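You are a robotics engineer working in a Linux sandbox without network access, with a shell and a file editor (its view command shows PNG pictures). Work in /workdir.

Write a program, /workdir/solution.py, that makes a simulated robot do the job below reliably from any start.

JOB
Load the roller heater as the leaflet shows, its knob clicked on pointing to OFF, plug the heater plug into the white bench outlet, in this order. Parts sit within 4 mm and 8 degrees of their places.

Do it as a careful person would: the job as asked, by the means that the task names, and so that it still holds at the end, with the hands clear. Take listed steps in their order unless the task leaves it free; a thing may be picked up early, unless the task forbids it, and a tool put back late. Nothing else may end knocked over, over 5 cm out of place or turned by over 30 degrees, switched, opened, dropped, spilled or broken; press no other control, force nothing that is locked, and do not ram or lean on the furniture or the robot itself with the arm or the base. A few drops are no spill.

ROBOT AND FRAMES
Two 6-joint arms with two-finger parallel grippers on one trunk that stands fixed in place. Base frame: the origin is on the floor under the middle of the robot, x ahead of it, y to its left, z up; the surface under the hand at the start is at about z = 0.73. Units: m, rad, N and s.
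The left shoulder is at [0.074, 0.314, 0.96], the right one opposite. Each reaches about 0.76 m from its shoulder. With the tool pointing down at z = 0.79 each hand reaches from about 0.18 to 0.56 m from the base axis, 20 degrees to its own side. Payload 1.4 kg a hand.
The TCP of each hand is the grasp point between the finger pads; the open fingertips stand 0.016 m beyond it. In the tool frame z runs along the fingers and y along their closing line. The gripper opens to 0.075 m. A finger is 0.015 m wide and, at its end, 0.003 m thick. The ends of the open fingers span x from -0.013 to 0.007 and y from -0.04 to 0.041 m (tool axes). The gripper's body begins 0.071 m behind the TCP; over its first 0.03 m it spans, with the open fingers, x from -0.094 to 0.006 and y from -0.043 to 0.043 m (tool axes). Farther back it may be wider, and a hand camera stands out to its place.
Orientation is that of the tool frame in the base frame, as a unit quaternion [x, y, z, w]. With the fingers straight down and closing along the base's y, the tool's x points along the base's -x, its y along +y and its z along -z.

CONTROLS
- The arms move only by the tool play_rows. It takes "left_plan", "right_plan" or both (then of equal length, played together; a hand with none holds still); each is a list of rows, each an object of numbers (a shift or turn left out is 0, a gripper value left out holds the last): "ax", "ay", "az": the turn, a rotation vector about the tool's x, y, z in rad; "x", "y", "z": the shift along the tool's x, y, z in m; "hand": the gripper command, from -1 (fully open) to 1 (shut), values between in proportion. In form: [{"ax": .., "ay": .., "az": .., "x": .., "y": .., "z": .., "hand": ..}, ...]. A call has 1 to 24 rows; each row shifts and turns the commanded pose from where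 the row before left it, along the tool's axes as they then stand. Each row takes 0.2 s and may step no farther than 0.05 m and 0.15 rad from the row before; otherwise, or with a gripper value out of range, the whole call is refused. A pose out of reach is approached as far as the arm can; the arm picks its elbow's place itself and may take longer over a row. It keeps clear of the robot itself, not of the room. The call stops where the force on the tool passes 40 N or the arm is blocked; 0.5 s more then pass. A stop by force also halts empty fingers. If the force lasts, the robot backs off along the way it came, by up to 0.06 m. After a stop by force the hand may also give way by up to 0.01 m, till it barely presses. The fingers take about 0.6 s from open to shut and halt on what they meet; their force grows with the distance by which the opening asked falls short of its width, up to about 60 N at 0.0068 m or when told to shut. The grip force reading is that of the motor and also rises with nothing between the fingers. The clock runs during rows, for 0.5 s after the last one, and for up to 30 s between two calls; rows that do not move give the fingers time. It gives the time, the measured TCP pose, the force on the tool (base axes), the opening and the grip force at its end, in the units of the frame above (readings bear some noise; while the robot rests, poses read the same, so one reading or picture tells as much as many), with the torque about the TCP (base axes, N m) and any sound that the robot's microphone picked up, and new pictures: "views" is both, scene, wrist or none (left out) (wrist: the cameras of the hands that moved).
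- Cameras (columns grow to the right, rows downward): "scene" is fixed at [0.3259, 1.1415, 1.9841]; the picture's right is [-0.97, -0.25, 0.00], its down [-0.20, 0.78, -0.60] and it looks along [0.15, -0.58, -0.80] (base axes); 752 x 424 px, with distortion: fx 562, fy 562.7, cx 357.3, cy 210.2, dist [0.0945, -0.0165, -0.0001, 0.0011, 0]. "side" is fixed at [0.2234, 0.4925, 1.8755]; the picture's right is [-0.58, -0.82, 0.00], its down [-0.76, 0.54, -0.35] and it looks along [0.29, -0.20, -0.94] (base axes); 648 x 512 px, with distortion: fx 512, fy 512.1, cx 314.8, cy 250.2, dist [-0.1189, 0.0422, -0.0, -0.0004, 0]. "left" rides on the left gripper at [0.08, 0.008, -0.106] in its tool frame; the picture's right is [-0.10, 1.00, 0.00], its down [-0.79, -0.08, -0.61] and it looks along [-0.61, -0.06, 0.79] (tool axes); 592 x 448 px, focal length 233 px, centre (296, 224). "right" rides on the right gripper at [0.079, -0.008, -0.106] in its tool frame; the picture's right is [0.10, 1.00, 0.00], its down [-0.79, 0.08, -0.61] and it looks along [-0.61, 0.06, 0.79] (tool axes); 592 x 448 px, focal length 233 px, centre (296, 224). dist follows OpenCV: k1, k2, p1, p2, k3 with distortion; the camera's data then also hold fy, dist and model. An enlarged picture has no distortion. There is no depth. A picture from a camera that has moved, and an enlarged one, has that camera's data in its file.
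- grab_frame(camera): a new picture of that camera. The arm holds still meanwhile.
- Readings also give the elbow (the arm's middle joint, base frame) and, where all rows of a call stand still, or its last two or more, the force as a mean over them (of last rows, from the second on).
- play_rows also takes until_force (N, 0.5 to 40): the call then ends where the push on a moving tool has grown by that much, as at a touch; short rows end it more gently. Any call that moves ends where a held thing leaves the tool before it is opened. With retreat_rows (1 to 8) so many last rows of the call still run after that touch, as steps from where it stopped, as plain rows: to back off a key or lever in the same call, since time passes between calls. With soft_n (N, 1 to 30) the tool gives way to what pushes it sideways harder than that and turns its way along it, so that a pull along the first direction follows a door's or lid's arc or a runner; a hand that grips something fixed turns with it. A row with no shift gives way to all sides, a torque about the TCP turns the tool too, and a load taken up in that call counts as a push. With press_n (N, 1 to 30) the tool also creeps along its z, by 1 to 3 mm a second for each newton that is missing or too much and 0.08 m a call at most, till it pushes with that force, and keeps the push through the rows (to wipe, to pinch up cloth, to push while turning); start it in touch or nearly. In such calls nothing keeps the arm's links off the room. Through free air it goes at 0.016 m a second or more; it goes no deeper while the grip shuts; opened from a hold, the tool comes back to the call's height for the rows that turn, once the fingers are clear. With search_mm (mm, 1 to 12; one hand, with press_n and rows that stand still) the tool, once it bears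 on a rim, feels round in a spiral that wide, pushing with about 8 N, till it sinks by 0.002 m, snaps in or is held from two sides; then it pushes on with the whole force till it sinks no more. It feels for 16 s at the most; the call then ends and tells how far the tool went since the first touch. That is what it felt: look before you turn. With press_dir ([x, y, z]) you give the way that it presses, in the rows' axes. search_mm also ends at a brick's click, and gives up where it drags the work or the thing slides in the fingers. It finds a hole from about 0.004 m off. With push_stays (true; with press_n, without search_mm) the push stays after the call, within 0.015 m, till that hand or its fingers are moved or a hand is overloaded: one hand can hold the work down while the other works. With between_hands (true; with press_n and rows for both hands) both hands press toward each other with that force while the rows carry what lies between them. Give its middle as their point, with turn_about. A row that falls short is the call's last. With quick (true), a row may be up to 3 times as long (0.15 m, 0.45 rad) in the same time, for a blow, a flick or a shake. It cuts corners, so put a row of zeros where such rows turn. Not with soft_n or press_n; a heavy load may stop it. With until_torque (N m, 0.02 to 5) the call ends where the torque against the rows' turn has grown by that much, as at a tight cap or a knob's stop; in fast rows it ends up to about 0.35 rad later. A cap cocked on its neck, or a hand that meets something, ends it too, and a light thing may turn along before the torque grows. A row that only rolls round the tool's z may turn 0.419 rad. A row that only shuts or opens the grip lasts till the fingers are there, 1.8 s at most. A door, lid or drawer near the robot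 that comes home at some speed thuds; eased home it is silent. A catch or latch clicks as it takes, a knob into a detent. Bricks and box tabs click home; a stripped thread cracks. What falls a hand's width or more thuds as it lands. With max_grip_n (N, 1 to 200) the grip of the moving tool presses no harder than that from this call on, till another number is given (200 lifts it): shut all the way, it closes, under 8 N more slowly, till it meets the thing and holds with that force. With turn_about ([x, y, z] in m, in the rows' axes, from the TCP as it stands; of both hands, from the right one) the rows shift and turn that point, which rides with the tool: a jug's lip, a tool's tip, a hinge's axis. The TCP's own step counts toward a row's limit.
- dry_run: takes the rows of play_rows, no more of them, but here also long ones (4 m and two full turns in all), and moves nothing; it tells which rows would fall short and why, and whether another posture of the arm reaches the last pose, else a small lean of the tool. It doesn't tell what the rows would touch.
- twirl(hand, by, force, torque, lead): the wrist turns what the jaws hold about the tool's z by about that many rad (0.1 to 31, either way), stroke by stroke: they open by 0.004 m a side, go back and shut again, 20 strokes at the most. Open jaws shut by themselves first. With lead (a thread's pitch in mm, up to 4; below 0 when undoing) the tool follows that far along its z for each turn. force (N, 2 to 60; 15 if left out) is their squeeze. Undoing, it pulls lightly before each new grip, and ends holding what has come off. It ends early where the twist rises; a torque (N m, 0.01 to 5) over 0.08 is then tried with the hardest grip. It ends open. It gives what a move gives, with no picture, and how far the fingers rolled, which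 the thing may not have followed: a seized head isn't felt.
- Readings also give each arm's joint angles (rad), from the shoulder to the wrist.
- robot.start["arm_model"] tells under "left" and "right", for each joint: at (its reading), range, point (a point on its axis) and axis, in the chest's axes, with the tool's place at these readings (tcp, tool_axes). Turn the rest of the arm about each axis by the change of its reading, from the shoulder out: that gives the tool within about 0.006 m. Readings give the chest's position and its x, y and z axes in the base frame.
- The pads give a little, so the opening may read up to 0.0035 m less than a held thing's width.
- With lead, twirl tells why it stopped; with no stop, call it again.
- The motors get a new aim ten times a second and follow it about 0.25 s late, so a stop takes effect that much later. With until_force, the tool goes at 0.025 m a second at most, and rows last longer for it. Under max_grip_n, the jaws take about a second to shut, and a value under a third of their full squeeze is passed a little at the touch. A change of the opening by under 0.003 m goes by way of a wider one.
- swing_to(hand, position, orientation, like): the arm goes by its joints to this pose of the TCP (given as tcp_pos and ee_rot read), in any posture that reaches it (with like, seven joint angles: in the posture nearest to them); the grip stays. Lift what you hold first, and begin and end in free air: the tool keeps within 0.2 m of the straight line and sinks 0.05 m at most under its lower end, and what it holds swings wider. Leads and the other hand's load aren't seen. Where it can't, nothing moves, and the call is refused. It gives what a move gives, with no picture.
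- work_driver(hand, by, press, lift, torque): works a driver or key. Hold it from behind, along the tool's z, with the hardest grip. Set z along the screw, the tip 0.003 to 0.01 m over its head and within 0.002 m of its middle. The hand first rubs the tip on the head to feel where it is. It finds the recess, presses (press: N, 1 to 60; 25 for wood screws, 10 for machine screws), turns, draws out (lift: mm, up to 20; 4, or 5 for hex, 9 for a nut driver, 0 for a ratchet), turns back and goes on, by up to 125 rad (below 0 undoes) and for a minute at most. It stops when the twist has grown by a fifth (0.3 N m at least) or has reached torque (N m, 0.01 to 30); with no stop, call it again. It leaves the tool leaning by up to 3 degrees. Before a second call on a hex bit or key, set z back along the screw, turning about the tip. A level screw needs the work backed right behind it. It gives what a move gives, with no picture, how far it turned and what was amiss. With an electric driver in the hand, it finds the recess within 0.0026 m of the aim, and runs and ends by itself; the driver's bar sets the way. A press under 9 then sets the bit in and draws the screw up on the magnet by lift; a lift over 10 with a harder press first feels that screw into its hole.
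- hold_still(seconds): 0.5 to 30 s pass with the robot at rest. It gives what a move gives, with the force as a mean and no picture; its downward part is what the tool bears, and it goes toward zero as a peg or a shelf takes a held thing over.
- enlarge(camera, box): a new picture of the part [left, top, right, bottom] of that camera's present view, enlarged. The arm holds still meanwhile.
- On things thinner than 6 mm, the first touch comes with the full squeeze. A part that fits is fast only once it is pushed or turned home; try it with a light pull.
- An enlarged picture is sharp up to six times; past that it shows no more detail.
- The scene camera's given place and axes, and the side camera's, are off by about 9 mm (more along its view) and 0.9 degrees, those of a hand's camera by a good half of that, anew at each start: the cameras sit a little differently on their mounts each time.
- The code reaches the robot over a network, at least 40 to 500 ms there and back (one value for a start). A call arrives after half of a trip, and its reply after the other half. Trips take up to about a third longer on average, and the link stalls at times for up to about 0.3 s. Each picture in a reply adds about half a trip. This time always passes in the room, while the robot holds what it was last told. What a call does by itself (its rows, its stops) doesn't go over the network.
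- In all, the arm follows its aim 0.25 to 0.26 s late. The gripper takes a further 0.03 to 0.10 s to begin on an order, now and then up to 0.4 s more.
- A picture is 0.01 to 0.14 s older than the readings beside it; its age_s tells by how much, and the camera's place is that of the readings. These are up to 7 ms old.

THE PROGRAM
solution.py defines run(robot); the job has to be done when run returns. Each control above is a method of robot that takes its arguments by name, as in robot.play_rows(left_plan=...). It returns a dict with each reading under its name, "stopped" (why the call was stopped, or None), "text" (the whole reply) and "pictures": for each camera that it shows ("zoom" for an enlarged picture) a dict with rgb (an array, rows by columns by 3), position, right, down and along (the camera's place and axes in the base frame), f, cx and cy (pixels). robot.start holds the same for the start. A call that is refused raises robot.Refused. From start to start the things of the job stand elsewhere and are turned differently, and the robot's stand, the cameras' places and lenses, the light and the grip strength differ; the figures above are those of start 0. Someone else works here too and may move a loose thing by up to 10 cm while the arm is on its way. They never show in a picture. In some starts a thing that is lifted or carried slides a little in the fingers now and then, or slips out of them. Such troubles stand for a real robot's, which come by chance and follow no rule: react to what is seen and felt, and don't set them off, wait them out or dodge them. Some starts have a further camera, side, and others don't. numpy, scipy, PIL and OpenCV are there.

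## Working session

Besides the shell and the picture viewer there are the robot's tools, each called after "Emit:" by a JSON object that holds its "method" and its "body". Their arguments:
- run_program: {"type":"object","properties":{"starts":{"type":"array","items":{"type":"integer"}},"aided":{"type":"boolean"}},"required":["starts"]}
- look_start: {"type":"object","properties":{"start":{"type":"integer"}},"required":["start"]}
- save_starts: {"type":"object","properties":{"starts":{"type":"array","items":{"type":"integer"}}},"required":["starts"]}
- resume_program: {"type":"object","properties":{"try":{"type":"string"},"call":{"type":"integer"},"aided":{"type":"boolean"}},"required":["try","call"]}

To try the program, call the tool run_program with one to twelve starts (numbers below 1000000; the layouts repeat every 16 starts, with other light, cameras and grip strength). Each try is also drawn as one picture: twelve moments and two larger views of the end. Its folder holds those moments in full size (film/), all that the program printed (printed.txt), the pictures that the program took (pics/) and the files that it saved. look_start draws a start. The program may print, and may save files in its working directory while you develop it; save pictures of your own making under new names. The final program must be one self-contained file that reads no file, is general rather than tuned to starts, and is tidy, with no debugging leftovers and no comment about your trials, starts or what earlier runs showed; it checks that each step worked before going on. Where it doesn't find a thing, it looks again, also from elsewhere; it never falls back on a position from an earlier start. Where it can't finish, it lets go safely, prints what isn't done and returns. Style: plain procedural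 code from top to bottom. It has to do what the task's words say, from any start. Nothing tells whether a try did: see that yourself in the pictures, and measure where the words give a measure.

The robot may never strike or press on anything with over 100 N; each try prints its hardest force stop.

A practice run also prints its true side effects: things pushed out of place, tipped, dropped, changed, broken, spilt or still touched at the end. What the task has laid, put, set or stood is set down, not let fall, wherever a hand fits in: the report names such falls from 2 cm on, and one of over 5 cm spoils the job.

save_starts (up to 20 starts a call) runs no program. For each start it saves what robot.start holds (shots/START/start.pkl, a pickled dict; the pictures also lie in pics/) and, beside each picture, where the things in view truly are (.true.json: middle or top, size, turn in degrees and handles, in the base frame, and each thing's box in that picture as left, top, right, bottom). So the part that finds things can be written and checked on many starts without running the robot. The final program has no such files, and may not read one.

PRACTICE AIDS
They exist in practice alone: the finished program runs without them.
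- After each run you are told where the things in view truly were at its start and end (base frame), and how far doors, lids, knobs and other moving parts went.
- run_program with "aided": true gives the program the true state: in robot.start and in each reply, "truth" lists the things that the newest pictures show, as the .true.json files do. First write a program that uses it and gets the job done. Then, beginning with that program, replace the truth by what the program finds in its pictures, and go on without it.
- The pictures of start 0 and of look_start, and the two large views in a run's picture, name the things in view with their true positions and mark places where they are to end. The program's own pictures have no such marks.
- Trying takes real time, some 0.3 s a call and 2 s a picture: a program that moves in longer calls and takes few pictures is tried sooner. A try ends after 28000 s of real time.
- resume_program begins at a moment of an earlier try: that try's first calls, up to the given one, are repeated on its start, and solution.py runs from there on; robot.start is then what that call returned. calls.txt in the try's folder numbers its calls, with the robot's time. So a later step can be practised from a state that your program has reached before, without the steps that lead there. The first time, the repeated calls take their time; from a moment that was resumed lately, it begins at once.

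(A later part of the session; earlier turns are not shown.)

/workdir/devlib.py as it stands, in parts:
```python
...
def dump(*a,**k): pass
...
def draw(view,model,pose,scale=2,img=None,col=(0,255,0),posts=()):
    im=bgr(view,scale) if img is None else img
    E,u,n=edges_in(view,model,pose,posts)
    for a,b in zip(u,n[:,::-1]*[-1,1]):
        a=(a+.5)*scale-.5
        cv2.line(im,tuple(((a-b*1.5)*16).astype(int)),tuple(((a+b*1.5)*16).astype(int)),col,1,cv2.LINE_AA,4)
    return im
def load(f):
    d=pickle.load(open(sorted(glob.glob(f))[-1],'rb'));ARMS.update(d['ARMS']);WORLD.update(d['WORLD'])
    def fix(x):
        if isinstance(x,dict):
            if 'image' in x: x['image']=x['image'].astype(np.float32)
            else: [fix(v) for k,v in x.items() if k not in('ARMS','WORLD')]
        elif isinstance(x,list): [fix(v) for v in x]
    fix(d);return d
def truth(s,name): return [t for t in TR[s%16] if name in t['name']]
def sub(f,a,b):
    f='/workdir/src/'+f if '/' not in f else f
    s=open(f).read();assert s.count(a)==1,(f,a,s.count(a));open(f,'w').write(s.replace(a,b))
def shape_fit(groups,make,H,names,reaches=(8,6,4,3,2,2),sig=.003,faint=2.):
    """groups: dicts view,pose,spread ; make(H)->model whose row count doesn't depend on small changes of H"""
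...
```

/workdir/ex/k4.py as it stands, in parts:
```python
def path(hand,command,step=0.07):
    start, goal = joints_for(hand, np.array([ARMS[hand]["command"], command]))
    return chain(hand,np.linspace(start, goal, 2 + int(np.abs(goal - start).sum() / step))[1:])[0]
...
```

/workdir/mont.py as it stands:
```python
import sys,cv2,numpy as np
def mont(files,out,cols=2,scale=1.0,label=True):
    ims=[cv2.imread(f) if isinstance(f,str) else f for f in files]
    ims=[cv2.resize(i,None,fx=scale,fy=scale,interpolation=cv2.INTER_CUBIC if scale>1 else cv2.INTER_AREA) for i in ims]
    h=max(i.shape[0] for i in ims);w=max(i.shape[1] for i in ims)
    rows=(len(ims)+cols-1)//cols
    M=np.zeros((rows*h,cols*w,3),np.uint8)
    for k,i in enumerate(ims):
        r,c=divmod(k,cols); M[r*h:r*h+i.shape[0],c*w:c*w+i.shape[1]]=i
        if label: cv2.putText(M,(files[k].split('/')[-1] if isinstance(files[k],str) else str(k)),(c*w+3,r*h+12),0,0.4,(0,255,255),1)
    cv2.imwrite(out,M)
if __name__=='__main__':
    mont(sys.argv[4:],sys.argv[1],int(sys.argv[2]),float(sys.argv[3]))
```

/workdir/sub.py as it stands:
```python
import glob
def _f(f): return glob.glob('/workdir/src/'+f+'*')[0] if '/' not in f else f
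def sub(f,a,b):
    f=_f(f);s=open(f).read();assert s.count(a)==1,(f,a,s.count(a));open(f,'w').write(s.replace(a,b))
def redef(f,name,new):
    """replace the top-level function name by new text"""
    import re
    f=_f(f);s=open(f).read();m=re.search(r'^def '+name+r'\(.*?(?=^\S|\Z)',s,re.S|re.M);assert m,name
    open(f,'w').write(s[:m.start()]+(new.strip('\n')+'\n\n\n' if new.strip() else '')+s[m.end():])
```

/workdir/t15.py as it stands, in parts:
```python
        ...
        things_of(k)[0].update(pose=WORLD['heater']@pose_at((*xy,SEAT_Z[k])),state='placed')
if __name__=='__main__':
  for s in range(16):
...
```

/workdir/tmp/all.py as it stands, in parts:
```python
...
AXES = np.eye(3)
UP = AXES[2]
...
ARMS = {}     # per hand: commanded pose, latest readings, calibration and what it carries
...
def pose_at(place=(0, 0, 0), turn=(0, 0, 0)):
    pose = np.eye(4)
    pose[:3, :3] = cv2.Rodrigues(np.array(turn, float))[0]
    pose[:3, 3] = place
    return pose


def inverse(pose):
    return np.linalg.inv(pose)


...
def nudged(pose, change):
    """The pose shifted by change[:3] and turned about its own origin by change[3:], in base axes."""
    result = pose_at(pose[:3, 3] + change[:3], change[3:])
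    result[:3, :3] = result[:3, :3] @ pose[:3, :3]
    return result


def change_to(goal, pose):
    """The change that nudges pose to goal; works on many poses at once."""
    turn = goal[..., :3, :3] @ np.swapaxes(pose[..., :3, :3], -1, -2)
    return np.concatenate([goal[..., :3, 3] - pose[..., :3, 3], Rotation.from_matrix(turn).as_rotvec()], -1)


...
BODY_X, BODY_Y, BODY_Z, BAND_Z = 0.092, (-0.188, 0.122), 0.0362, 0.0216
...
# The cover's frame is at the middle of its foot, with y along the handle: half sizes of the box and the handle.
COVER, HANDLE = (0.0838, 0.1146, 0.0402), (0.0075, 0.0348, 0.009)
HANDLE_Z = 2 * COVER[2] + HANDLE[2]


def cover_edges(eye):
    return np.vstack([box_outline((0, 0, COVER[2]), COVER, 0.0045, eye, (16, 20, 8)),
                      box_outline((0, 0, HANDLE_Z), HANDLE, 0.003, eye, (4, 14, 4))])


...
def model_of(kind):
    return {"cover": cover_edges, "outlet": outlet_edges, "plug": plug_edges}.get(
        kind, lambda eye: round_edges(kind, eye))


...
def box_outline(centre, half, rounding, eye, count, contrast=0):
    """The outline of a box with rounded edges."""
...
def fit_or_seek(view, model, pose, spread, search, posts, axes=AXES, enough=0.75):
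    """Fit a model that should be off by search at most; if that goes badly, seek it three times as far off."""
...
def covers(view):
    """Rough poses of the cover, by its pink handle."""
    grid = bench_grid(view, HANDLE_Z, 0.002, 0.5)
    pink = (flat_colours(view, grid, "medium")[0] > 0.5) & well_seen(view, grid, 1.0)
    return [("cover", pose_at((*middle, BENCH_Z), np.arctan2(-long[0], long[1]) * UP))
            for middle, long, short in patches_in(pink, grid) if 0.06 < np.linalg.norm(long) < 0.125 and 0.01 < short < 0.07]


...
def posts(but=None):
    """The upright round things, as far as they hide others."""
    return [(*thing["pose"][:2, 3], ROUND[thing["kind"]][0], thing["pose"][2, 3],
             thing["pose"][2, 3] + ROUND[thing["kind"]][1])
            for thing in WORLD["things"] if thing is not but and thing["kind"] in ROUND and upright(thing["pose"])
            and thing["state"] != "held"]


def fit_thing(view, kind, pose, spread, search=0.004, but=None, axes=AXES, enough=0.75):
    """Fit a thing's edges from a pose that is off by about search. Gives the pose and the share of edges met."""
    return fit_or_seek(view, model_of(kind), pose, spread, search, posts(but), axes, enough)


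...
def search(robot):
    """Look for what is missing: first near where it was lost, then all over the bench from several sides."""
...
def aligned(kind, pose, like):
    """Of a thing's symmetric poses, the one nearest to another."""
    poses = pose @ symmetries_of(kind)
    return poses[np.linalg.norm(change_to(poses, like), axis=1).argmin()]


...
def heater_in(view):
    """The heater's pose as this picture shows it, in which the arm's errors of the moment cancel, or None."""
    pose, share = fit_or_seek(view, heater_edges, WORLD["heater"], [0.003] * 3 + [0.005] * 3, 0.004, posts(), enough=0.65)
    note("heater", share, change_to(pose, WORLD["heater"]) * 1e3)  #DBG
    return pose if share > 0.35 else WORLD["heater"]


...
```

View /workdir/tmp/a.png

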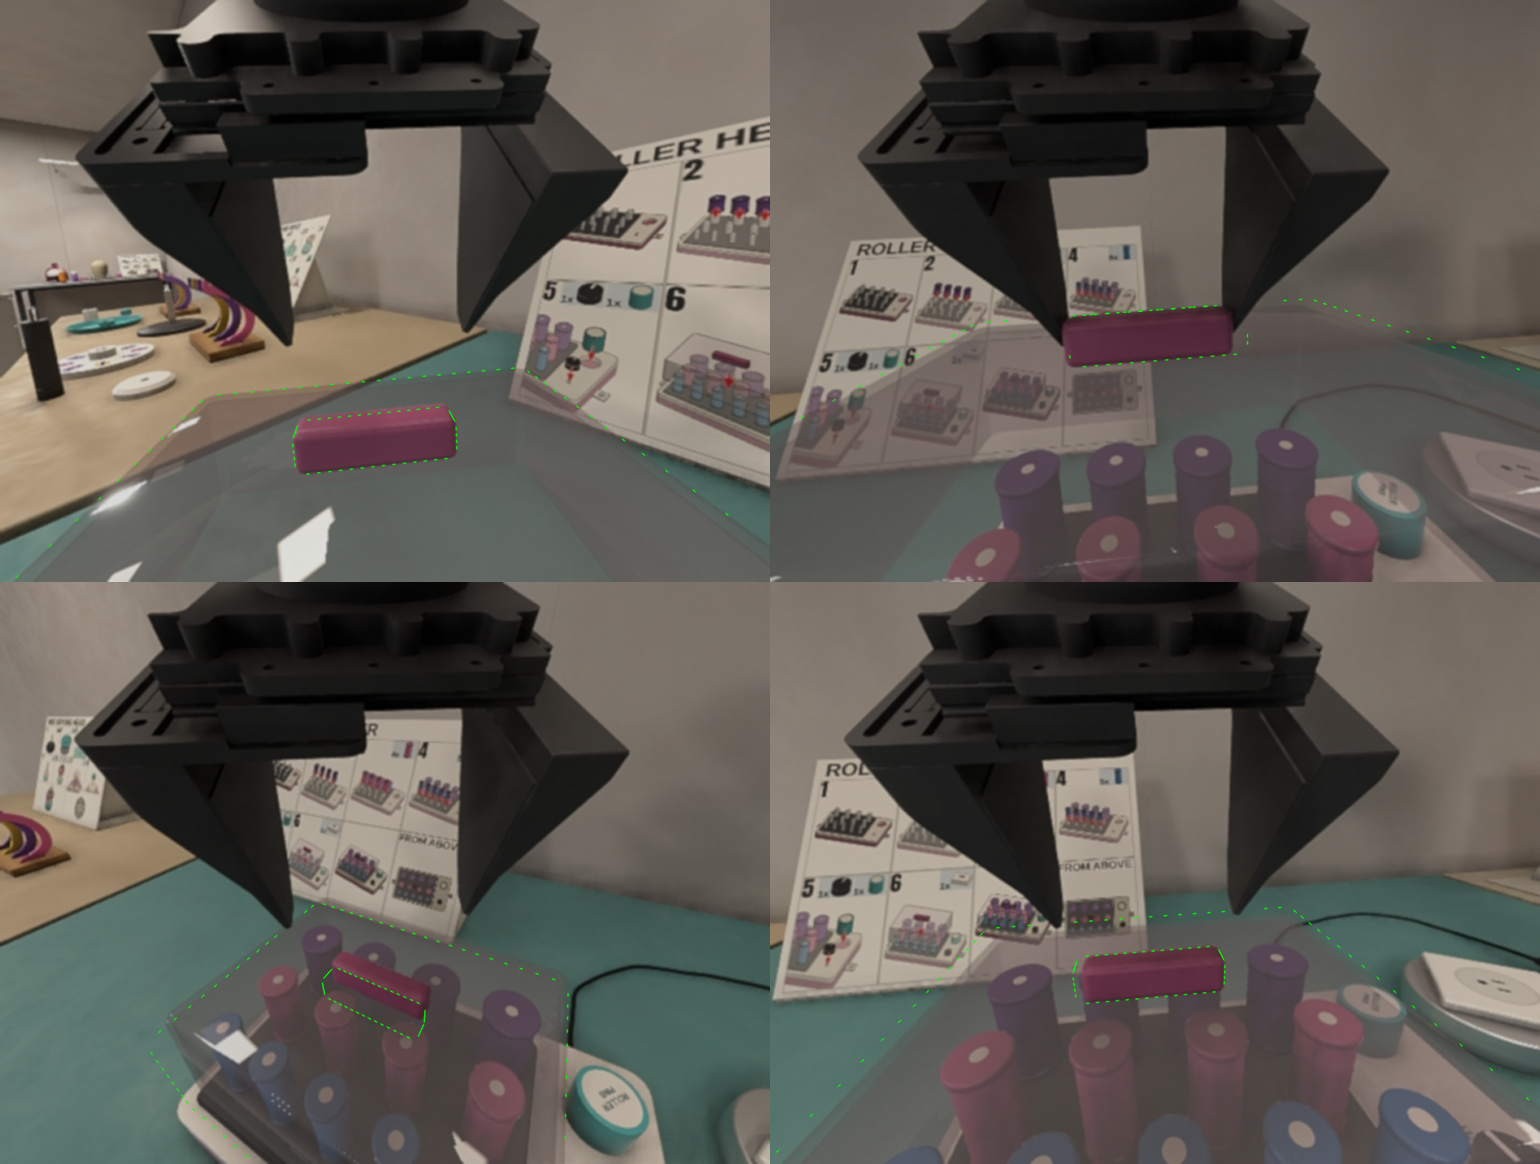

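```bash
cd /workdir; sed -n '260,310p' src/30_vision.py; cat > t50.py <<'E'
exec(open('devlib.py').read())
import os
out=[]
for r in sorted(glob.glob('runs/0[23]*')):
    if not os.path.exists(r+'/log.txt'): continue
    L=open(r+'/log.txt').read().splitlines();kind=None
    for l in L:
        w=l.split()
        if len(w)<5: continue
        if w[3]=='approach': kind=w[5]
        if kind=='cover' and w[3] in('hover','load','sits'):
            f=f'{r}/d{int(w[1][1:]):04d}_{w[3]}.pkl'
            if os.path.exists(f): out.append(f);print(r[5:],' '.join(w[1:2]+w[3:])[:90])
pickle.dump(out,open('tmp/covers.pkl','wb'))
E
python t50.py
```

```text
                slopes.append(np.hstack([slope, np.cross(points - pose[:3, 3], slope)]))
                misses.append(((targets - pixels) * normals).sum(1))
            slopes, misses = np.vstack(slopes), np.concatenate(misses)
            scale = max(0.5, reach / sharpness)
            weights = trust / (1 + (misses / scale) ** 2) ** 2 / (2 * scale) ** 2
            information = slopes.T @ (slopes * weights[:, None]) + prior
            pose = nudged(pose, np.linalg.solve(information,
                                                slopes.T @ (weights * misses) - prior @ change_to(pose, start)))
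    return pose, float(((np.abs(misses) < 0.8) & (trust > 0)).mean()), information


def fit_or_seek(view, model, pose, spread, search, posts, axes=AXES, enough=0.75):
    """Fit a model that should be off by search at most; if that goes badly, seek it three times as far off."""
    widest = max(search * view["f"] / np.linalg.norm(pose[:3, 3] - view["pose"][:3, 3]), 3)
    reaches = np.geomspace(widest, 1.5, 2 + int(np.log(widest / 1.5) / 0.45))
    fitted, share, _ = fit_edges([view], model, pose, spread, reaches, posts, axes)
    if share < enough:
        shift = (swung_onto_edges(view, model, pose, 2 * int(1.5 * widest), posts=posts) - pose)[:3, 3]
        second, second_share, _ = fit_edges([view], model, shifted(pose, shift), spread, reaches, posts, axes)
        if second_share > share:
            return second, second_share
    return fitted, share


def swung_onto_edges(view, model, pose, span, rolls=(0.0,), posts=()):
    """Coarse search: swing the model about the camera, by up to span pixels, onto the picture's edges."""
    soft = cv2.GaussianBlur(view["image"], (0, 0), 1.4)
    gradient = np.dstack([cv2.Sobel(soft, cv2.CV_32F, 1, 0), cv2.Sobel(soft, cv2.CV_32F, 0, 1)]) / 24
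    gradient = np.pad(gradient, ((span, span), (span, span), (0, 0)))
    steps = np.arange(0, 2 * span + 1, 2)
    eye = pose_at(view["pose"][:3, 3])
    best, best_score = pose, -1
    for roll in rolls:
        rolled = eye @ pose_at(turn=roll * unit(pose[:3, 3] - eye[:3, 3])) @ inverse(eye) @ pose
        rows, pixels, normals = edges_in(view, model, rolled, posts)
        if len(rows) < 6:
            continue
        score = np.zeros((len(steps), len(steps)))
        for (column, row), (nx, ny), contrast in zip(np.round(pixels).astype(int), normals, rows[:, 9]):
            patch = gradient[row:row + 2 * span + 1:2, column:column + 2 * span + 1:2]
            across, along = patch[..., :3] * nx + patch[..., 3:] * ny, patch[..., 3:] * nx - patch[..., :3] * ny
            strength = np.maximum((np.abs(across) - np.abs(along)).sum(2), 0)
            score += strength / (strength + 6) * (contrast * across.sum(2) >= 0) / len(rows)
        if score.max() > best_score:
            row, column = np.unravel_index(score.argmax(), score.shape)
            middle = pixels.mean(0)
            swing = np.cross(ray(view, middle), ray(view, middle + steps[[column, row]] - span))
            best, best_score = eye @ pose_at(turn=swing) @ inverse(eye) @ rolled, score.max()
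    return best


020_start1 #496 hover 0.7326 [ 1.23 0.15 -0.11]
020_start1 #504 load 0.9362 [-0.57 -0.37 0.33 3. 0.77 -2.29] 69.9
020_start1 #513 hover 0.75 [-0.51 1.58 -1.96]
020_start1 #520 load 0.7692 [-0.26 0.06 0.79 2.67 6.3 -2.33] 69.5
020_start1 #531 sits 0.7727 [-2.43 0.02 -1.12 2.32 7.18 4.17]
020_start13 #427 hover 0.7416 [-0.26 -1.71 -1.44]
020_start13 #435 load 1.0 [-0.85 0.16 1.22 -3.27 -4.57 0.33] 69.8
020_start13 #445 sits 0.8966 [-0.33 -0.07 -1.18 1.53 9.19 -3.99]
020_start6 #541 hover 0.6237 [ 2.32 -0.11 0.58]
020_start6 #551 load 0.5205 [ 0.26 -1.86 0.53 2.77 -14.73 13.67] 70.6
020_start6 #560 hover 0.7812 [ 4.49 2.21 -2.38]
020_start6 #566 load 0.7746 [0. 0.02 0.03 3.27 5.95 1.52] 69.9
020_start6 #575 sits 0.8352 [-1.08 -0.58 -1.34 1.96 11.74 6.7 ]
027_start210 #421 hover 0.7303 [ 0.04 1.02 -1.85]
027_start210 #430 load 0.6857 [-0.75 0.25 1.3 -0.69 -3.88 2.75] 69.7
027_start210 #439 hover 0.828 [-0.12 0.46 -2.74]
027_start210 #448 load 0.6866 [ 0.13 -0. -0.03 0.78 8.24 1.23] 69.7
027_start210 #453 load 0.7313 [-0.65 0.16 0.66 -0.2 -7.77 -4.33] 69.7
027_start210 #462 hover 0.8261 [-1.05 -1.18 -2.83]
027_start210 #470 load 0.7353 [ 0.39 0.45 0.07 7.77 10.95 8.66] 69.9
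027_start210 #480 sits 0.764 [-0.34 -0.07 -1.23 1.17 5.99 1.55]
027_start214 #396 hover 0.6854 [-0.68 1.54 -1.18]
027_start214 #409 load 0.6232 [-0.95 0.17 1.34 0.38 0.45 -0.93] 69.8
027_start214 #419 hover 0.7582 [ 0.41 0.42 -2.01]
027_start214 #428 load 0.6667 [-0.54 -0.19 0.54 2.99 1.7 -6.69] 69.8
027_start214 #438 sits 0.8876 [-0.16 0.12 -1.19 1.58 12.76 2.46]
029_start224 #519 hover 0.6154 [-0.24 1.61 -2.67]
029_start224 #528 hover 0.7111 [ 0.69 -7.46 -6.33]
029_start224 #541 load 0.5385 [ 1.11 0. -1.1 -1.51 3.93 1.6 ] 70.0
029_start224 #551 hover 0.7849 [-1.5 0.35 -0.16]
029_start224 #559 load 0.8714 [-0.61 0.17 2.23 2.95 0.01 0.16] 69.7
029_start224 #563 load 0.8571 [-0.05 0.05 0.08 1.04 0.14 0.52] 69.7
029_start224 #574 sits 0.7717 [-1.8 0.11 -1.89 -4.07 9.41 -0.91]
029_start227 #394 hover 0.7253 [ 0.76 0.62 -0.63]
029_start227 #402 load 0.7606 [-0.71 0.02 1.37 3.88 -1.87 2.02] 69.6
029_start227 #413 sits 0.7701 [ 0.14 1.42 0.25 11.92 -5.92 22.31]
029_start228 #429 hover 0.6818 [ 2.64 -1.19 -2.47]
029_start228 #436 load 0.863 [-0.13 0.01 0.6 2.29 7.44 -2.46] 69.7
029_start228 #445 sits 0.7381 [ 1.71 -1.16 -0.55 -1.46 -22.1 16.87]
029_start231 #453 hover 0.6629 [ 0.58 0.49 -0.4 ]
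029_start234 #434 hover 0.5 [-0.33 -0.61 -2.02]
029_start234 #442 load 0.64 [-0.04 0.31 -0.74 -3.38 22.21 -9.42] 15.9
029_start234 #453 hover 0.6444 [-2.02 -0.94 -1.78]
029_start234 #464 load 0.5075 [ 7.55 -1.29 -1.11 -1.13 20.9 -0.14] 69.5
029_start234 #473 hover 0.7363 [ 9.13 1.35 -2.13]
029_start234 #481 load 0.619 [ 0.65 -1.37 -1.03 -10.39 12.44 -2.38] 69.5
029_start234 #492 sits 0.7931 [-0.81 1.29 -1.12 1.83 13.74 1.53]
030_start245 #416 hover 0.7191 [ 0.18 0.33 -1.6 ]
030_start245 #425 load 0.5909 [ 5.2 -3.83 -1.25 3.08 -21.75 1.98] 69.8
030_start245 #436 sits 0.3605 [ -1.62 -4.89 -0.04 -7.22 10.22 -18.68]
030_start245 #439 sits 0.4158 [-0.32 -0.7 -1.66 -0.95 -1.69 -2.91]
030_start245 #442 sits 0.4257 [ 5.31 -0.47 1.91 -4. -0.59 -29.39]
030_start245 #445 hover 0.4719 [6.04 1.67 6.22]
030_start247 #461 hover 0.75 [-0.14 1.5 -0.07]
030_start247 #470 hover 0.7727 [ 0.32 -0.46 -0.03]
030_start247 #480 load 0.7 [-0.16 -0.12 0.77 -1.02 0.69 1.69] 69.7
030_start247 #489 sits 0.7045 [-0.21 -0.51 -0.57 16.75 3.42 5.24]
030_start248 #401 hover 0.6629 [ 0.19 -0.72 0.65]
030_start248 #410 load 0.7164 [ 1.45 -2.41 0.81 15.26 9.35 16.41] 70.1
030_start248 #421 sits 0.4651 [ 0.12 -0.01 0.21 -4.26 8.59 -11.16]
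030_start248 #424 sits 0.5922 [ 6.31 -1.76 3.39 -6.97 -6.43 -17.03]
030_start248 #427 sits 0.5644 [ 6.37 0.15 2.19 5.84 5.7 16.36]
030_start248 #430 hover 0.6517 [-0.6 -0.07 -0.33]
030_start248 #437 load 0.7164 [ 2.96 -0.48 0.03 21.85 37.07 22.05] 69.8
030_start248 #448 sits 0.9205 [-0.39 -0.32 -1.49 0.57 7. -3.86]
030_start251 #400 hover 0.7111 [-1.53 1.51 -0.9 ]
030_start251 #407 load 0.7736 [-1.02 0.07 1.32 -2.13 -1.75 3.36] 15.7
030_start251 #415 hover 0.8132 [-0.74 -0.18 -0.87]
030_start251 #424 load 0.697 [-0.03 -0.24 0.37 3.97 2.88 -1.3 ] 70.2
030_start251 #432 sits 0.8111 [ 0.31 0.12 -1.74 0.78 4.04 -1.75]
030_start252 #410 hover 0.7333 [-0.08 0.28 -2.31]
030_start252 #418 load 0.4333 [ 4.93 -0.47 1.61 2.56 2.74 -5.41] 15.3
030_start252 #426 hover 0.6848 [ 0.85 -2.38 -1.81]
030_start252 #434 load 0.7313 [-0.34 0.14 0.96 2.15 2. 0.71] 69.8
030_start252 #444 sits 0.8261 [-0.28 0.53 -1.71 0.16 10.89 4.4 ]
```

```bash
cd /workdir; cat > t51.py <<'E'
exec(open('devlib.py').read())
F=pickle.load(open('tmp/covers.pkl','rb'))
sel=[f for f in F if any(k in f for k in('start13/d0435','start245/d0425','start248/d0410','start234/d0464','start245/d0439','start252/d0418'))]
ims=[]
for f in sel:
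    d=load(f);im=d['view']['image'];lg=np.log(cv2.GaussianBlur(im,(0,0),1)+8)
    m=(lg[...,0]+lg[...,2])/2-lg[...,1]
    m=m-np.median(m)
    ims.append(cv2.resize(np.clip(128+m*900,0,255).astype(np.uint8),(592,448))[::-1,::-1])
cv2.imwrite('tmp/a.png',np.vstack([np.hstack(ims[:3]),np.hstack(ims[3:])]))
E
python t51.py
```

```text
(no output)
```

View /workdir/tmp/a.png

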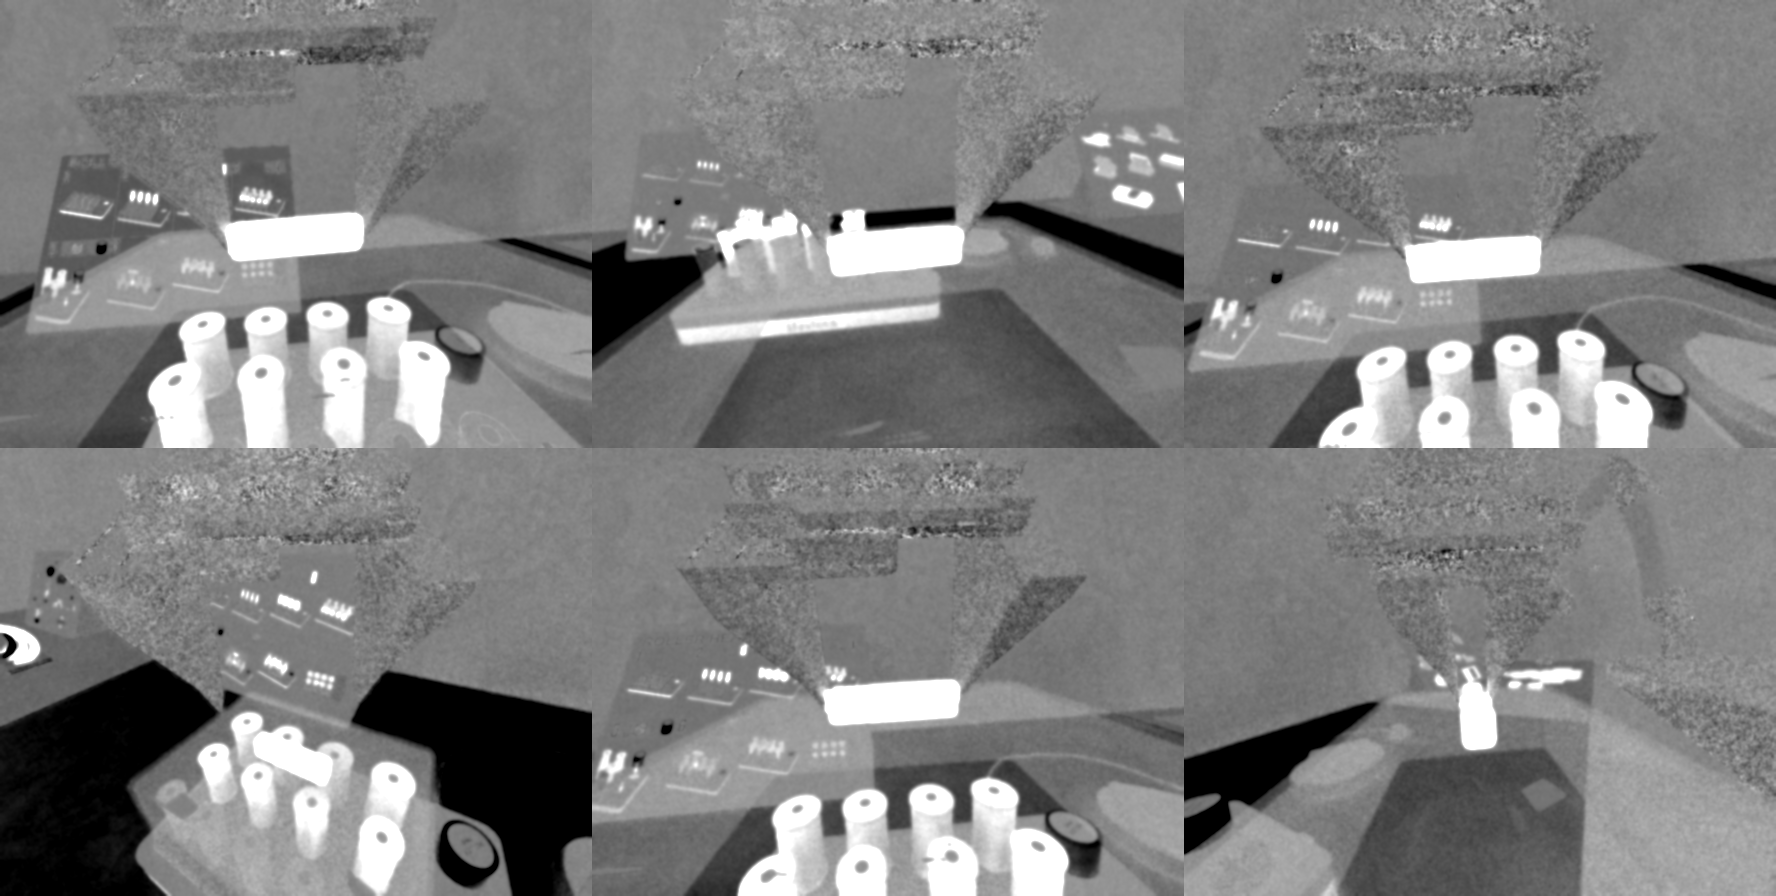

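```bash
cd /workdir; cat > t52.py <<'E'
exec(open('devlib.py').read())
VERB=False
F=pickle.load(open('tmp/covers.pkl','rb'))
def tinted(view,mode):
    im=view['image']
    if mode=='log':
        lg=np.log(im+12);m=500*((lg[...,0]+lg[...,2])/2-lg[...,1])
    else: m=5*((im[...,0]+im[...,2])/2-im[...,1])
    return dict(view,image=np.dstack([cv2.GaussianBlur(m,(0,0),0.7)]*3).astype(np.float32))
def mk(H):
    def model(eye):
        return np.vstack([box_outline((0,0,H['z']),(H['x'],H['y'],H['z']),H['r'],eye,(16,20,8),-1),
            box_outline((0,0,H['hm']),(H['hx'],H['hy'],H['hz']),H['hr'],eye,(4,14,4),-1)])
    return model
H=dict(x=COVER[0],y=COVER[1],z=COVER[2],r=.0045,hm=HANDLE_Z,hx=HANDLE[0],hy=HANDLE[1],hz=HANDLE[2],hr=.003)
if __name__=='__main__':
  for mode in('log','lin'):
    G=[]
    for f in F:
        d=load(f);v=d['view'];pose=d['pose']
        if 'sits' in f:
            if any(k in f for k in('245','248/d042')): continue
            Hh=heater_in(v);pose=aligned('cover',Hh@pose_at((0,0,BODY_Z)),pose);sp=[.001,.001,.0003,.002,.002,.01]
        elif 'hover' in f and pose[2,3]<.74: sp=[.003,.003,.002,.004,.004,.05]
        else: continue
        G.append(dict(view=tinted(v,mode),pose=pose,spread=sp,f=f))
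    H2=shape_fit(G,mk,H,list(H),reaches=(5,4,3,2,2,2))
    for g in G:
        if 'sits' in g['f']: print(g['f'][5:],round(g['share'],2),change_to(g['pose'],g['start'])*1e3)
E
python t52.py
```

```text
[0.7  0.76 0.89 0.96 0.92 0.82 0.79 0.84 0.85 0.78 0.79 0.88 0.9  0.79 0.89 0.54 0.67 0.83 0.92 0.86 0.74 0.75 0.72 0.78 0.57 0.9  0.78 0.88 0.84 0.8  0.89 0.77 0.85 0.86 0.92 0.86 0.89 0.83 0.83
 0.84] {'x': 84.31, 'y': 115.68, 'z': 38.76, 'r': 4.26, 'hm': 88.28, 'hx': 7.58, 'hy': 34.61, 'hz': 9.71, 'hr': 3.7}
020_start1/d0531_sits.pkl 0.89 [-1.032 -0.199 -0.072  0.25   0.012  1.507]
020_start13/d0445_sits.pkl 0.92 [-0.575  0.132  0.258  0.597  0.427 -2.633]
020_start6/d0575_sits.pkl 0.84 [-0.804 -0.398 -0.078  1.191  0.354  1.738]
027_start210/d0480_sits.pkl 0.88 [-0.617  0.085 -0.016  0.156  0.31  -1.39 ]
027_start214/d0438_sits.pkl 0.89 [ 0.36   0.18  -0.22   0.691  1.465 -0.761]
029_start224/d0574_sits.pkl 0.92 [-0.544 -0.168 -0.548 -2.934  1.632  3.028]
029_start227/d0413_sits.pkl 0.74 [ 0.824 -0.677 -0.057 -0.611  1.441  4.733]
029_start228/d0445_sits.pkl 0.72 [-0.722 -0.845 -0.034  0.021 -0.26   4.425]
029_start234/d0492_sits.pkl 0.88 [ 0.337  0.98  -0.342 -0.584  0.077 -0.192]
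030_start247/d0489_sits.pkl 0.77 [-0.57  -1.541  0.104  2.832  0.395  0.406]
030_start248/d0448_sits.pkl 0.86 [-0.646 -0.096 -0.126 -0.129  0.107 -1.15 ]
030_start251/d0432_sits.pkl 0.89 [-0.456  0.334 -0.254  0.166  1.295  1.149]
030_start252/d0444_sits.pkl 0.84 [-0.333  0.839 -0.286 -0.328  0.934 -3.935]
[0.81 0.78 0.94 0.97 0.93 0.88 0.8  0.91 0.85 0.83 0.87 0.92 0.92 0.81 0.91 0.55 0.76 0.85 0.91 0.9  0.75 0.82 0.73 0.82 0.74 0.86 0.81 0.9  0.88 0.92 0.93 0.84 0.83 0.91 0.93 0.86 0.92 0.91 0.84
 0.91] {'x': 85.14, 'y': 116.5, 'z': 39.0, 'r': 6.17, 'hm': 88.41, 'hx': 7.75, 'hy': 34.7, 'hz': 9.67, 'hr': 3.72}
020_start1/d0531_sits.pkl 0.94 [-1.121 -0.153 -0.026  0.149  0.58   2.171]
020_start13/d0445_sits.pkl 0.93 [-0.6    0.077  0.273  0.602  1.75  -3.199]
020_start6/d0575_sits.pkl 0.91 [-0.76  -0.458 -0.036  0.412  0.817 -0.06 ]
027_start210/d0480_sits.pkl 0.92 [-0.858  0.113  0.186  0.061  1.325  0.488]
027_start214/d0438_sits.pkl 0.91 [ 0.061  0.188  0.013  0.329  1.912 -1.255]
029_start224/d0574_sits.pkl 0.91 [-0.55  -0.233 -0.48  -2.67   2.408  1.367]
029_start227/d0413_sits.pkl 0.75 [ 1.143 -0.812 -0.205 -0.475  1.753  4.472]
029_start228/d0445_sits.pkl 0.73 [-0.717 -0.758 -0.069  0.676 -0.39   3.408]
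029_start234/d0492_sits.pkl 0.9 [ 0.357  0.917 -0.3   -1.396  0.082 -0.923]
030_start247/d0489_sits.pkl 0.84 [-0.666 -1.545  0.038  2.573  0.916 -0.331]
030_start248/d0448_sits.pkl 0.91 [-0.631 -0.202 -0.118 -0.963  0.42  -2.531]
030_start251/d0432_sits.pkl 0.92 [-0.453  0.34  -0.227 -0.224  1.764 -0.479]
030_start252/d0444_sits.pkl 0.91 [-0.229  0.786 -0.338 -1.005  2.055 -2.785]
```

```bash
cd /workdir; python - <<'E'
exec(open('devlib.py').read())
print(truth(0,'cover')[0])
E
python - <<'E'
from sub import *
sub('25','''COVER, HANDLE = (0.0838, 0.1146, 0.0402), (0.0075, 0.0348, 0.009)
HANDLE_Z = 2 * COVER[2] + HANDLE[2]
''','''COVER, HANDLE = (0.0851, 0.1164, 0.039), (0.0077, 0.0348, 0.0097)
HANDLE_Z = 0.0884
''')
redef('25','cover_edges','''def handle_edges(eye):
    return box_outline((0, 0, HANDLE_Z), HANDLE, 0.0037, eye, (4, 14, 4), -1)


def cover_edges(eye):
    return np.vstack([box_outline((0, 0, COVER[2]), COVER, 0.006, eye, (16, 20, 8), -1), handle_edges(eye)])
''')
redef('42','fit_thing','''def fit_cover(view, pose, spread, axes):
    """The cover shows best by its pink tint. Its handle is fitted first, then its faint box, tipped in several ways."""
    pink = cv2.GaussianBlur(view["image"] @ np.float32([2.5, -5, 2.5]), (0, 0), 0.7)
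    view, fits = dict(view, image=np.dstack([pink] * 3)), []
    strong = dict(view, image=view["image"] / 3)
    handle = pose_at(HANDLE_Z * UP)
    shift = fit_or_seek(strong, handle_edges, pose, [0.01] * 3 + [0.001] * 3, 0.01, (), enough=0.9)[0]
    for tip in (0, -0.035, 0.035):
        start = shift @ handle @ pose_at(turn=tip * AXES[1]) @ inverse(handle)
        fits.append(fit_or_seek(view, cover_edges, start, spread, 0.004, (), axes, enough=0))
    return max(fits, key=lambda fit: fit[1])


def fit_thing(view, kind, pose, spread, search=0.004, but=None, axes=AXES, enough=0.75):
    """Fit a thing's edges from a pose that is off by about search. Gives the pose and the share of edges met."""
    if kind == "cover":
        return fit_cover(view, pose, spread, axes)
    return fit_or_seek(view, model_of(kind), pose, spread, search, posts(but), axes, enough)
''')
E
cat > t53.py <<'E'
exec(open('devlib.py').read())
VERB=False
F=pickle.load(open('tmp/covers.pkl','rb'));rng=np.random.default_rng(0)
t=time.time()
for f in F:
    d=load(f);v=d['view'];pose=d['pose'];ax=AXES
    if 'sits' in f: ref=aligned('cover',heater_in(v)@pose_at((0,0,BODY_Z)),pose);sp=[0.002, 0.002, 0.004, 0.03, 0.03, 0.1]
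    elif 'load' in f: ref=v['tool']@ARMS['left']['load']['offset'];sp=[0.004, 0.002, 0.004, 0.03, 0.08, 0.03];ax=v['tool'][:3,:3]
    else: ref=pose;sp=[.004,.004,.002,.005,.005,.2]
    p0,s0=fit_thing(v,'cover',ref,sp,axes=ax)
    errs=[]
    for k in range(6):
        ch=np.r_[rng.normal(0,.006,2),rng.normal(0,.002),rng.normal(0,.003 if 'hover' in f else .015,2),rng.normal(0,.02)]
        p,s=fit_thing(v,'cover',nudged(p0,ch),sp,axes=ax);errs.append((np.linalg.norm((p-p0)[:2,3])*1e3,s))
    print(f[5:-4],round(s0,2),np.round(change_to(p0,ref)*1e3,1),' '.join('%.1f(%.2f)'%e for e in errs if e[0]>1.2))
print(time.time()-t)
E
python t53.py
```

```text
{'name': 'clear roller cover', 'centre': [0.648, 0.608, 0.779], 'size': [0.23, 0.168, 0.098], 'yaw': -100.0, 'tilt': 0, 'foot_top_z': [0.73, 0.828], 'box': [298, 266, 370, 332]}
020_start1/d0496_hover 0.81 [-0.5  0.   2.1  0.8 -0.3  5.2] 
020_start1/d0504_load 0.82 [-2.1 -0.4  2.8  3.6 44.9 -0.6] 5.5(0.68) 5.0(0.67) 25.9(0.45) 2.8(0.75) 22.0(0.41)
020_start1/d0513_hover 0.79 [ 0.8 -0.3  1.3  0.3  0.  -0.7] 
020_start1/d0520_load 0.75 [ 1.1 -0.5  1.3 -1.4  2.9  2.8] 6.9(0.57) 3.9(0.62) 5.5(0.72) 2.3(0.73) 6.3(0.60)
020_start1/d0531_sits 0.93 [-1.1 -0.2 -0.1  0.2  1.4  2. ] 2.6(0.75)
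020_start13/d0427_hover 0.97 [ 0.6 -0.3  1.6  1.8 -3.4  1.1] 
020_start13/d0435_load 0.8 [ 0.9 -0.4  1.7  3.2 -6.4  2.4] 2.1(0.35) 3.3(0.61) 1.4(0.70) 1.9(0.68)
020_start13/d0445_sits 0.94 [-0.8  0.1  0.3  1.1  4.4 -1.9] 10.6(0.49)
020_start6/d0541_hover 0.87 [  0.2   0.2   0.7   1.6   3.3 -61.6] 
020_start6/d0551_load 0.56 [  5.9   4.5   0.5   2.3 -15.5  -5.2] 3.8(0.65) 4.0(0.69) 1.2(0.51) 7.0(0.49) 5.4(0.64) 6.5(0.59)
020_start6/d0560_hover 0.8 [ 0.9 -0.2  1.5  0.8 -0.6 -0.5] 
020_start6/d0566_load 0.8 [ 0.7 -0.2  1.5 -1.6  8.9 -4.1] 5.5(0.73) 2.4(0.71)
020_start6/d0575_sits 0.91 [-0.7 -0.5 -0.1  0.3  1.4 -0.2] 
027_start210/d0421_hover 0.87 [ 0.6 -0.1  1.7  2.2 -1.4  0.4] 
027_start210/d0430_load 0.68 [ 2.2  0.8  1.7  2.9 -1.8  0.7] 2.8(0.71) 2.3(0.71) 2.5(0.64) 2.1(0.59) 3.0(0.67)
027_start210/d0439_hover 0.81 [ 0.7 -0.1  1.5  0.9 -0.4  1.2] 
027_start210/d0448_load 0.81 [ 0.8  0.1  1.4 -4.3 11.4 -5.3] 1.6(0.70) 4.1(0.69) 4.3(0.70) 5.4(0.51) 3.7(0.70)
027_start210/d0453_load 0.69 [ 1.   0.1  1.8 -3.2 -2.8  8.1] 3.4(0.51) 6.0(0.57)
027_start210/d0462_hover 0.87 [ 0.6 -0.1  1.6  0.8 -0.6  0.9] 
027_start210/d0470_load 0.84 [ 0.3 -0.1  1.3  0.2 10.7 -8.8] 2.2(0.78) 6.5(0.57) 4.0(0.61) 3.8(0.74) 1.3(0.88) 5.8(0.59)
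027_start210/d0480_sits 0.96 [-1.4  0.2  0.3 -0.4  6.3  0.8] 4.1(0.69)
027_start214/d0396_hover 0.91 [ 0.3 -0.2  1.8  1.4 -0.9  0.6] 
027_start214/d0409_load 0.77 [ 2.   0.2  1.9 -1.8 -1.5  4. ] 1.3(0.76)
027_start214/d0419_hover 0.8 [ 0.6 -0.3  1.5  0.6 -1.6 -1.8] 
027_start214/d0428_load 0.83 [-0.  -0.   1.7 -4.6 11.7  1.5] 1.9(0.79) 1.2(0.76)
027_start214/d0438_sits 0.93 [-0.2  0.2  0.   0.2  5.5 -1.2] 3.0(0.71) 2.9(0.69)
029_start224/d0519_hover 0.57 [  9.3   0.9  -0.1   2.   -0.1 -60.8] 3.1(0.55) 3.5(0.59)
029_start224/d0528_hover 0.76 [-0.4  0.1  2.2 -1.1  0.   0.7] 
029_start224/d0541_load 0.57 [ 2.7  1.4  2.7 27.5  4.6  4.8] 1.5(0.56) 5.4(0.47) 7.8(0.41) 5.9(0.45) 5.9(0.44) 10.8(0.46)
029_start224/d0551_hover 0.85 [ 0.7 -0.2  1.5  0.6 -0.5 -0. ] 
029_start224/d0559_load 0.93 [ 1.6 -0.5  0.4 -0.7  0.4 -3.1] 6.2(0.78) 1.3(0.89) 5.7(0.71) 1.4(0.89) 6.8(0.73)
029_start224/d0563_load 0.9 [-0.3  0.2  1.9 -1.9  1.  -0.9] 1.4(0.86) 1.8(0.86) 1.3(0.86)
029_start224/d0574_sits 0.92 [-0.7 -0.2 -0.5 -4.5  4.7 -1. ] 
029_start227/d0394_hover 0.88 [ 0.2  0.8  1.8 -0.5 -2.4 -3.7] 
029_start227/d0402_load 0.82 [ 2.7  0.3  1.6 -0.1 -0.9 -3.8] 2.5(0.77) 8.1(0.35) 3.3(0.74) 2.4(0.71) 1.5(0.80)
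029_start227/d0413_sits 0.87 [ 0.7 -0.9 -0.4 -1.1 11.2 -6.4] 
029_start228/d0429_hover 0.79 [-0.1  0.1  2.1  0.4 -0.6  5.1] 
029_start228/d0436_load 0.75 [ 0.3 -0.   2.2  1.5 25.5 -0.6] 1.5(0.75) 2.1(0.79) 2.0(0.81) 4.5(0.70) 3.7(0.76) 2.0(0.85)
029_start228/d0445_sits 0.73 [-0.4 -0.8 -0.1  0.8 -0.6  5.2] 4.0(0.65) 4.0(0.71)
029_start231/d0453_hover 0.81 [ 0.1 -0.2  2.   0.5 -0.9 -1.6] 
029_start234/d0434_hover 0.75 [-1.   0.7  1.6 -2.4 -1.  40.9] 1.3(0.74)
029_start234/d0442_load 0.25 [-0.   0.1  0.2  5.3  2.3 -0.2] 2.8(0.08) 1.3(0.08) 5.0(0.00) 11.0(0.07) 13.8(0.14) 3.6(0.04)
029_start234/d0453_hover 0.87 [0.6 0.1 1.4 1.  1.3 2.6] 
029_start234/d0464_load 0.76 [ 1.5 -0.2 -5.1  2.2  5.   2.9] 
029_start234/d0473_hover 0.81 [ 0.7 -0.3  1.4  1.   0.6  0. ] 
029_start234/d0481_load 0.83 [ 0.4 -0.   1.7  6.9 12.   5.4] 5.4(0.62) 3.3(0.67) 2.0(0.79) 2.8(0.67)
029_start234/d0492_sits 0.91 [ 0.4  0.9 -0.4 -2.  -0.1 -2.8] 4.3(0.77)
030_start245/d0416_hover 0.89 [ 0.5  0.4  1.7  1.2 -0.5 -0.8] 
030_start245/d0425_load 0.69 [ 0.4 -0.1 -3.9  0.5  4.4 -6.3] 2.2(0.58)
030_start245/d0436_sits 0.88 [  8.8  -0.3   3.1   4.4  37.6 -14.1] 1.6(0.66)
030_start245/d0439_sits 0.77 [ 9.1 -0.2  2.3  7.6 36.2 -7. ] 3.9(0.69)
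030_start245/d0442_sits 0.75 [  9.4  -1.2   1.8   0.9  34.4 -12. ] 
030_start245/d0445_hover 0.76 [  3.2  -2.8  -3.6   1.9  37.5 -11.1] 
030_start247/d0461_hover 0.92 [-0.1 -0.1  2.   1.4 -0.7  0.4] 
030_start247/d0470_hover 0.92 [ 0.2 -0.2  2.   0.6 -2.8 -0.1] 
030_start247/d0480_load 0.73 [ 1.5 -0.3  1.9  0.3 -4.4  0.6] 1.6(0.71) 2.6(0.69) 1.4(0.74) 2.7(0.74) 2.5(0.70)
030_start247/d0489_sits 0.84 [-0.6 -1.6 -0.   3.3  1.9  2.8] 
030_start248/d0401_hover 0.83 [  0.4   0.1   0.5   1.4   3.2 -38.4] 
030_start248/d0410_load 0.66 [  8.8  -1.4  -0.7  -3.6 -61.5  -0.1] 3.4(0.59) 2.0(0.63) 1.4(0.65) 1.9(0.67) 3.1(0.59) 1.3(0.67)
030_start248/d0421_sits 0.89 [ 3.9 -0.2  2.4  5.6 43.2 -7.9] 
030_start248/d0424_sits 0.84 [ 4.4  0.3  2.2  9.1 34.4 -4.6] 3.2(0.67) 2.7(0.74)
030_start248/d0427_sits 0.88 [ 4.5 -0.6  1.7  1.7 36.3 -9.6] 
030_start248/d0430_hover 0.88 [ -2.3  -0.2   0.7  -0.9  34.7 -39.8] 
030_start248/d0437_load 0.85 [ -1.8  -0.2   0.    0.7  32.9 -29.6] 2.4(0.66) 2.4(0.75)
030_start248/d0448_sits 0.91 [-0.5 -0.2 -0.2 -1.2  0.2 -3.6] 
030_start251/d0400_hover 0.93 [-0.1  0.2  1.6  0.8  0.  -2.6] 
030_start251/d0407_load 0.56 [-0.5 -0.3  2.3  3.4  4.3  1.4] 1.7(0.50) 5.0(0.12) 3.7(0.47) 1.9(0.52)
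030_start251/d0415_hover 0.86 [ 0.4 -0.2  1.6  0.5 -1.   0.5] 
030_start251/d0424_load 0.89 [ 0.  -0.4  1.6 -2.6  3.4 -0.3] 1.3(0.91) 5.6(0.62) 2.6(0.76)
030_start251/d0432_sits 0.93 [-0.4  0.3 -0.3 -0.3  3.1 -0.9] 2.9(0.66)
030_start252/d0410_hover 0.92 [-0.1  0.2  1.6 -0.4 -0.4 -2.1] 
030_start252/d0418_load 0.61 [ 0.4 -0.9 -4.3  0.  -1.8  3.9] 21.5(0.30) 1.8(0.68) 1.7(0.68)
030_start252/d0426_hover 0.83 [ 0.7  0.1  1.5 -0.2 -0.5 -1.2] 
030_start252/d0434_load 0.76 [ 1.1 -0.4  1.2  0.7  3.7 -3.7] 5.5(0.63) 4.8(0.59) 3.7(0.63) 3.3(0.63)
030_start252/d0444_sits 0.91 [-0.4  0.7 -0.3 -1.4  4.2 -2.5] 
114.16119503974915
```

```bash
cd /workdir; cat > t54.py <<'E'
exec(open('devlib.py').read())
VERB=False
ims=[]
for f in ['020_start13/d0435_load','030_start245/d0425_load','030_start248/d0410_load','029_start224/d0541_load','029_start234/d0442_load','020_start1/d0504_load']:
    d=load('runs/'+f+'.pkl');v=d['view'];ref=v['tool']@ARMS['left']['load']['offset']
    p,s=fit_thing(v,'cover',ref,[0.004, 0.002, 0.004, 0.03, 0.08, 0.03],axes=v['tool'][:3,:3])
    pink=v['image']@np.float32([2.5,-5,2.5]);w=dict(v,image=np.dstack([np.clip(110+2.2*(pink-np.median(pink)),0,255)]*3));w['image'][v['mask']>0,2]*=.6
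    im=draw(w,cover_edges,p,1.6)[::-1,::-1][230:600];ims.append(im)
cv2.imwrite('tmp/a.png',np.vstack([np.hstack(ims[i:i+2]) for i in range(0,len(ims),2)]))
E
python t54.py
```

```text
(no output)
```

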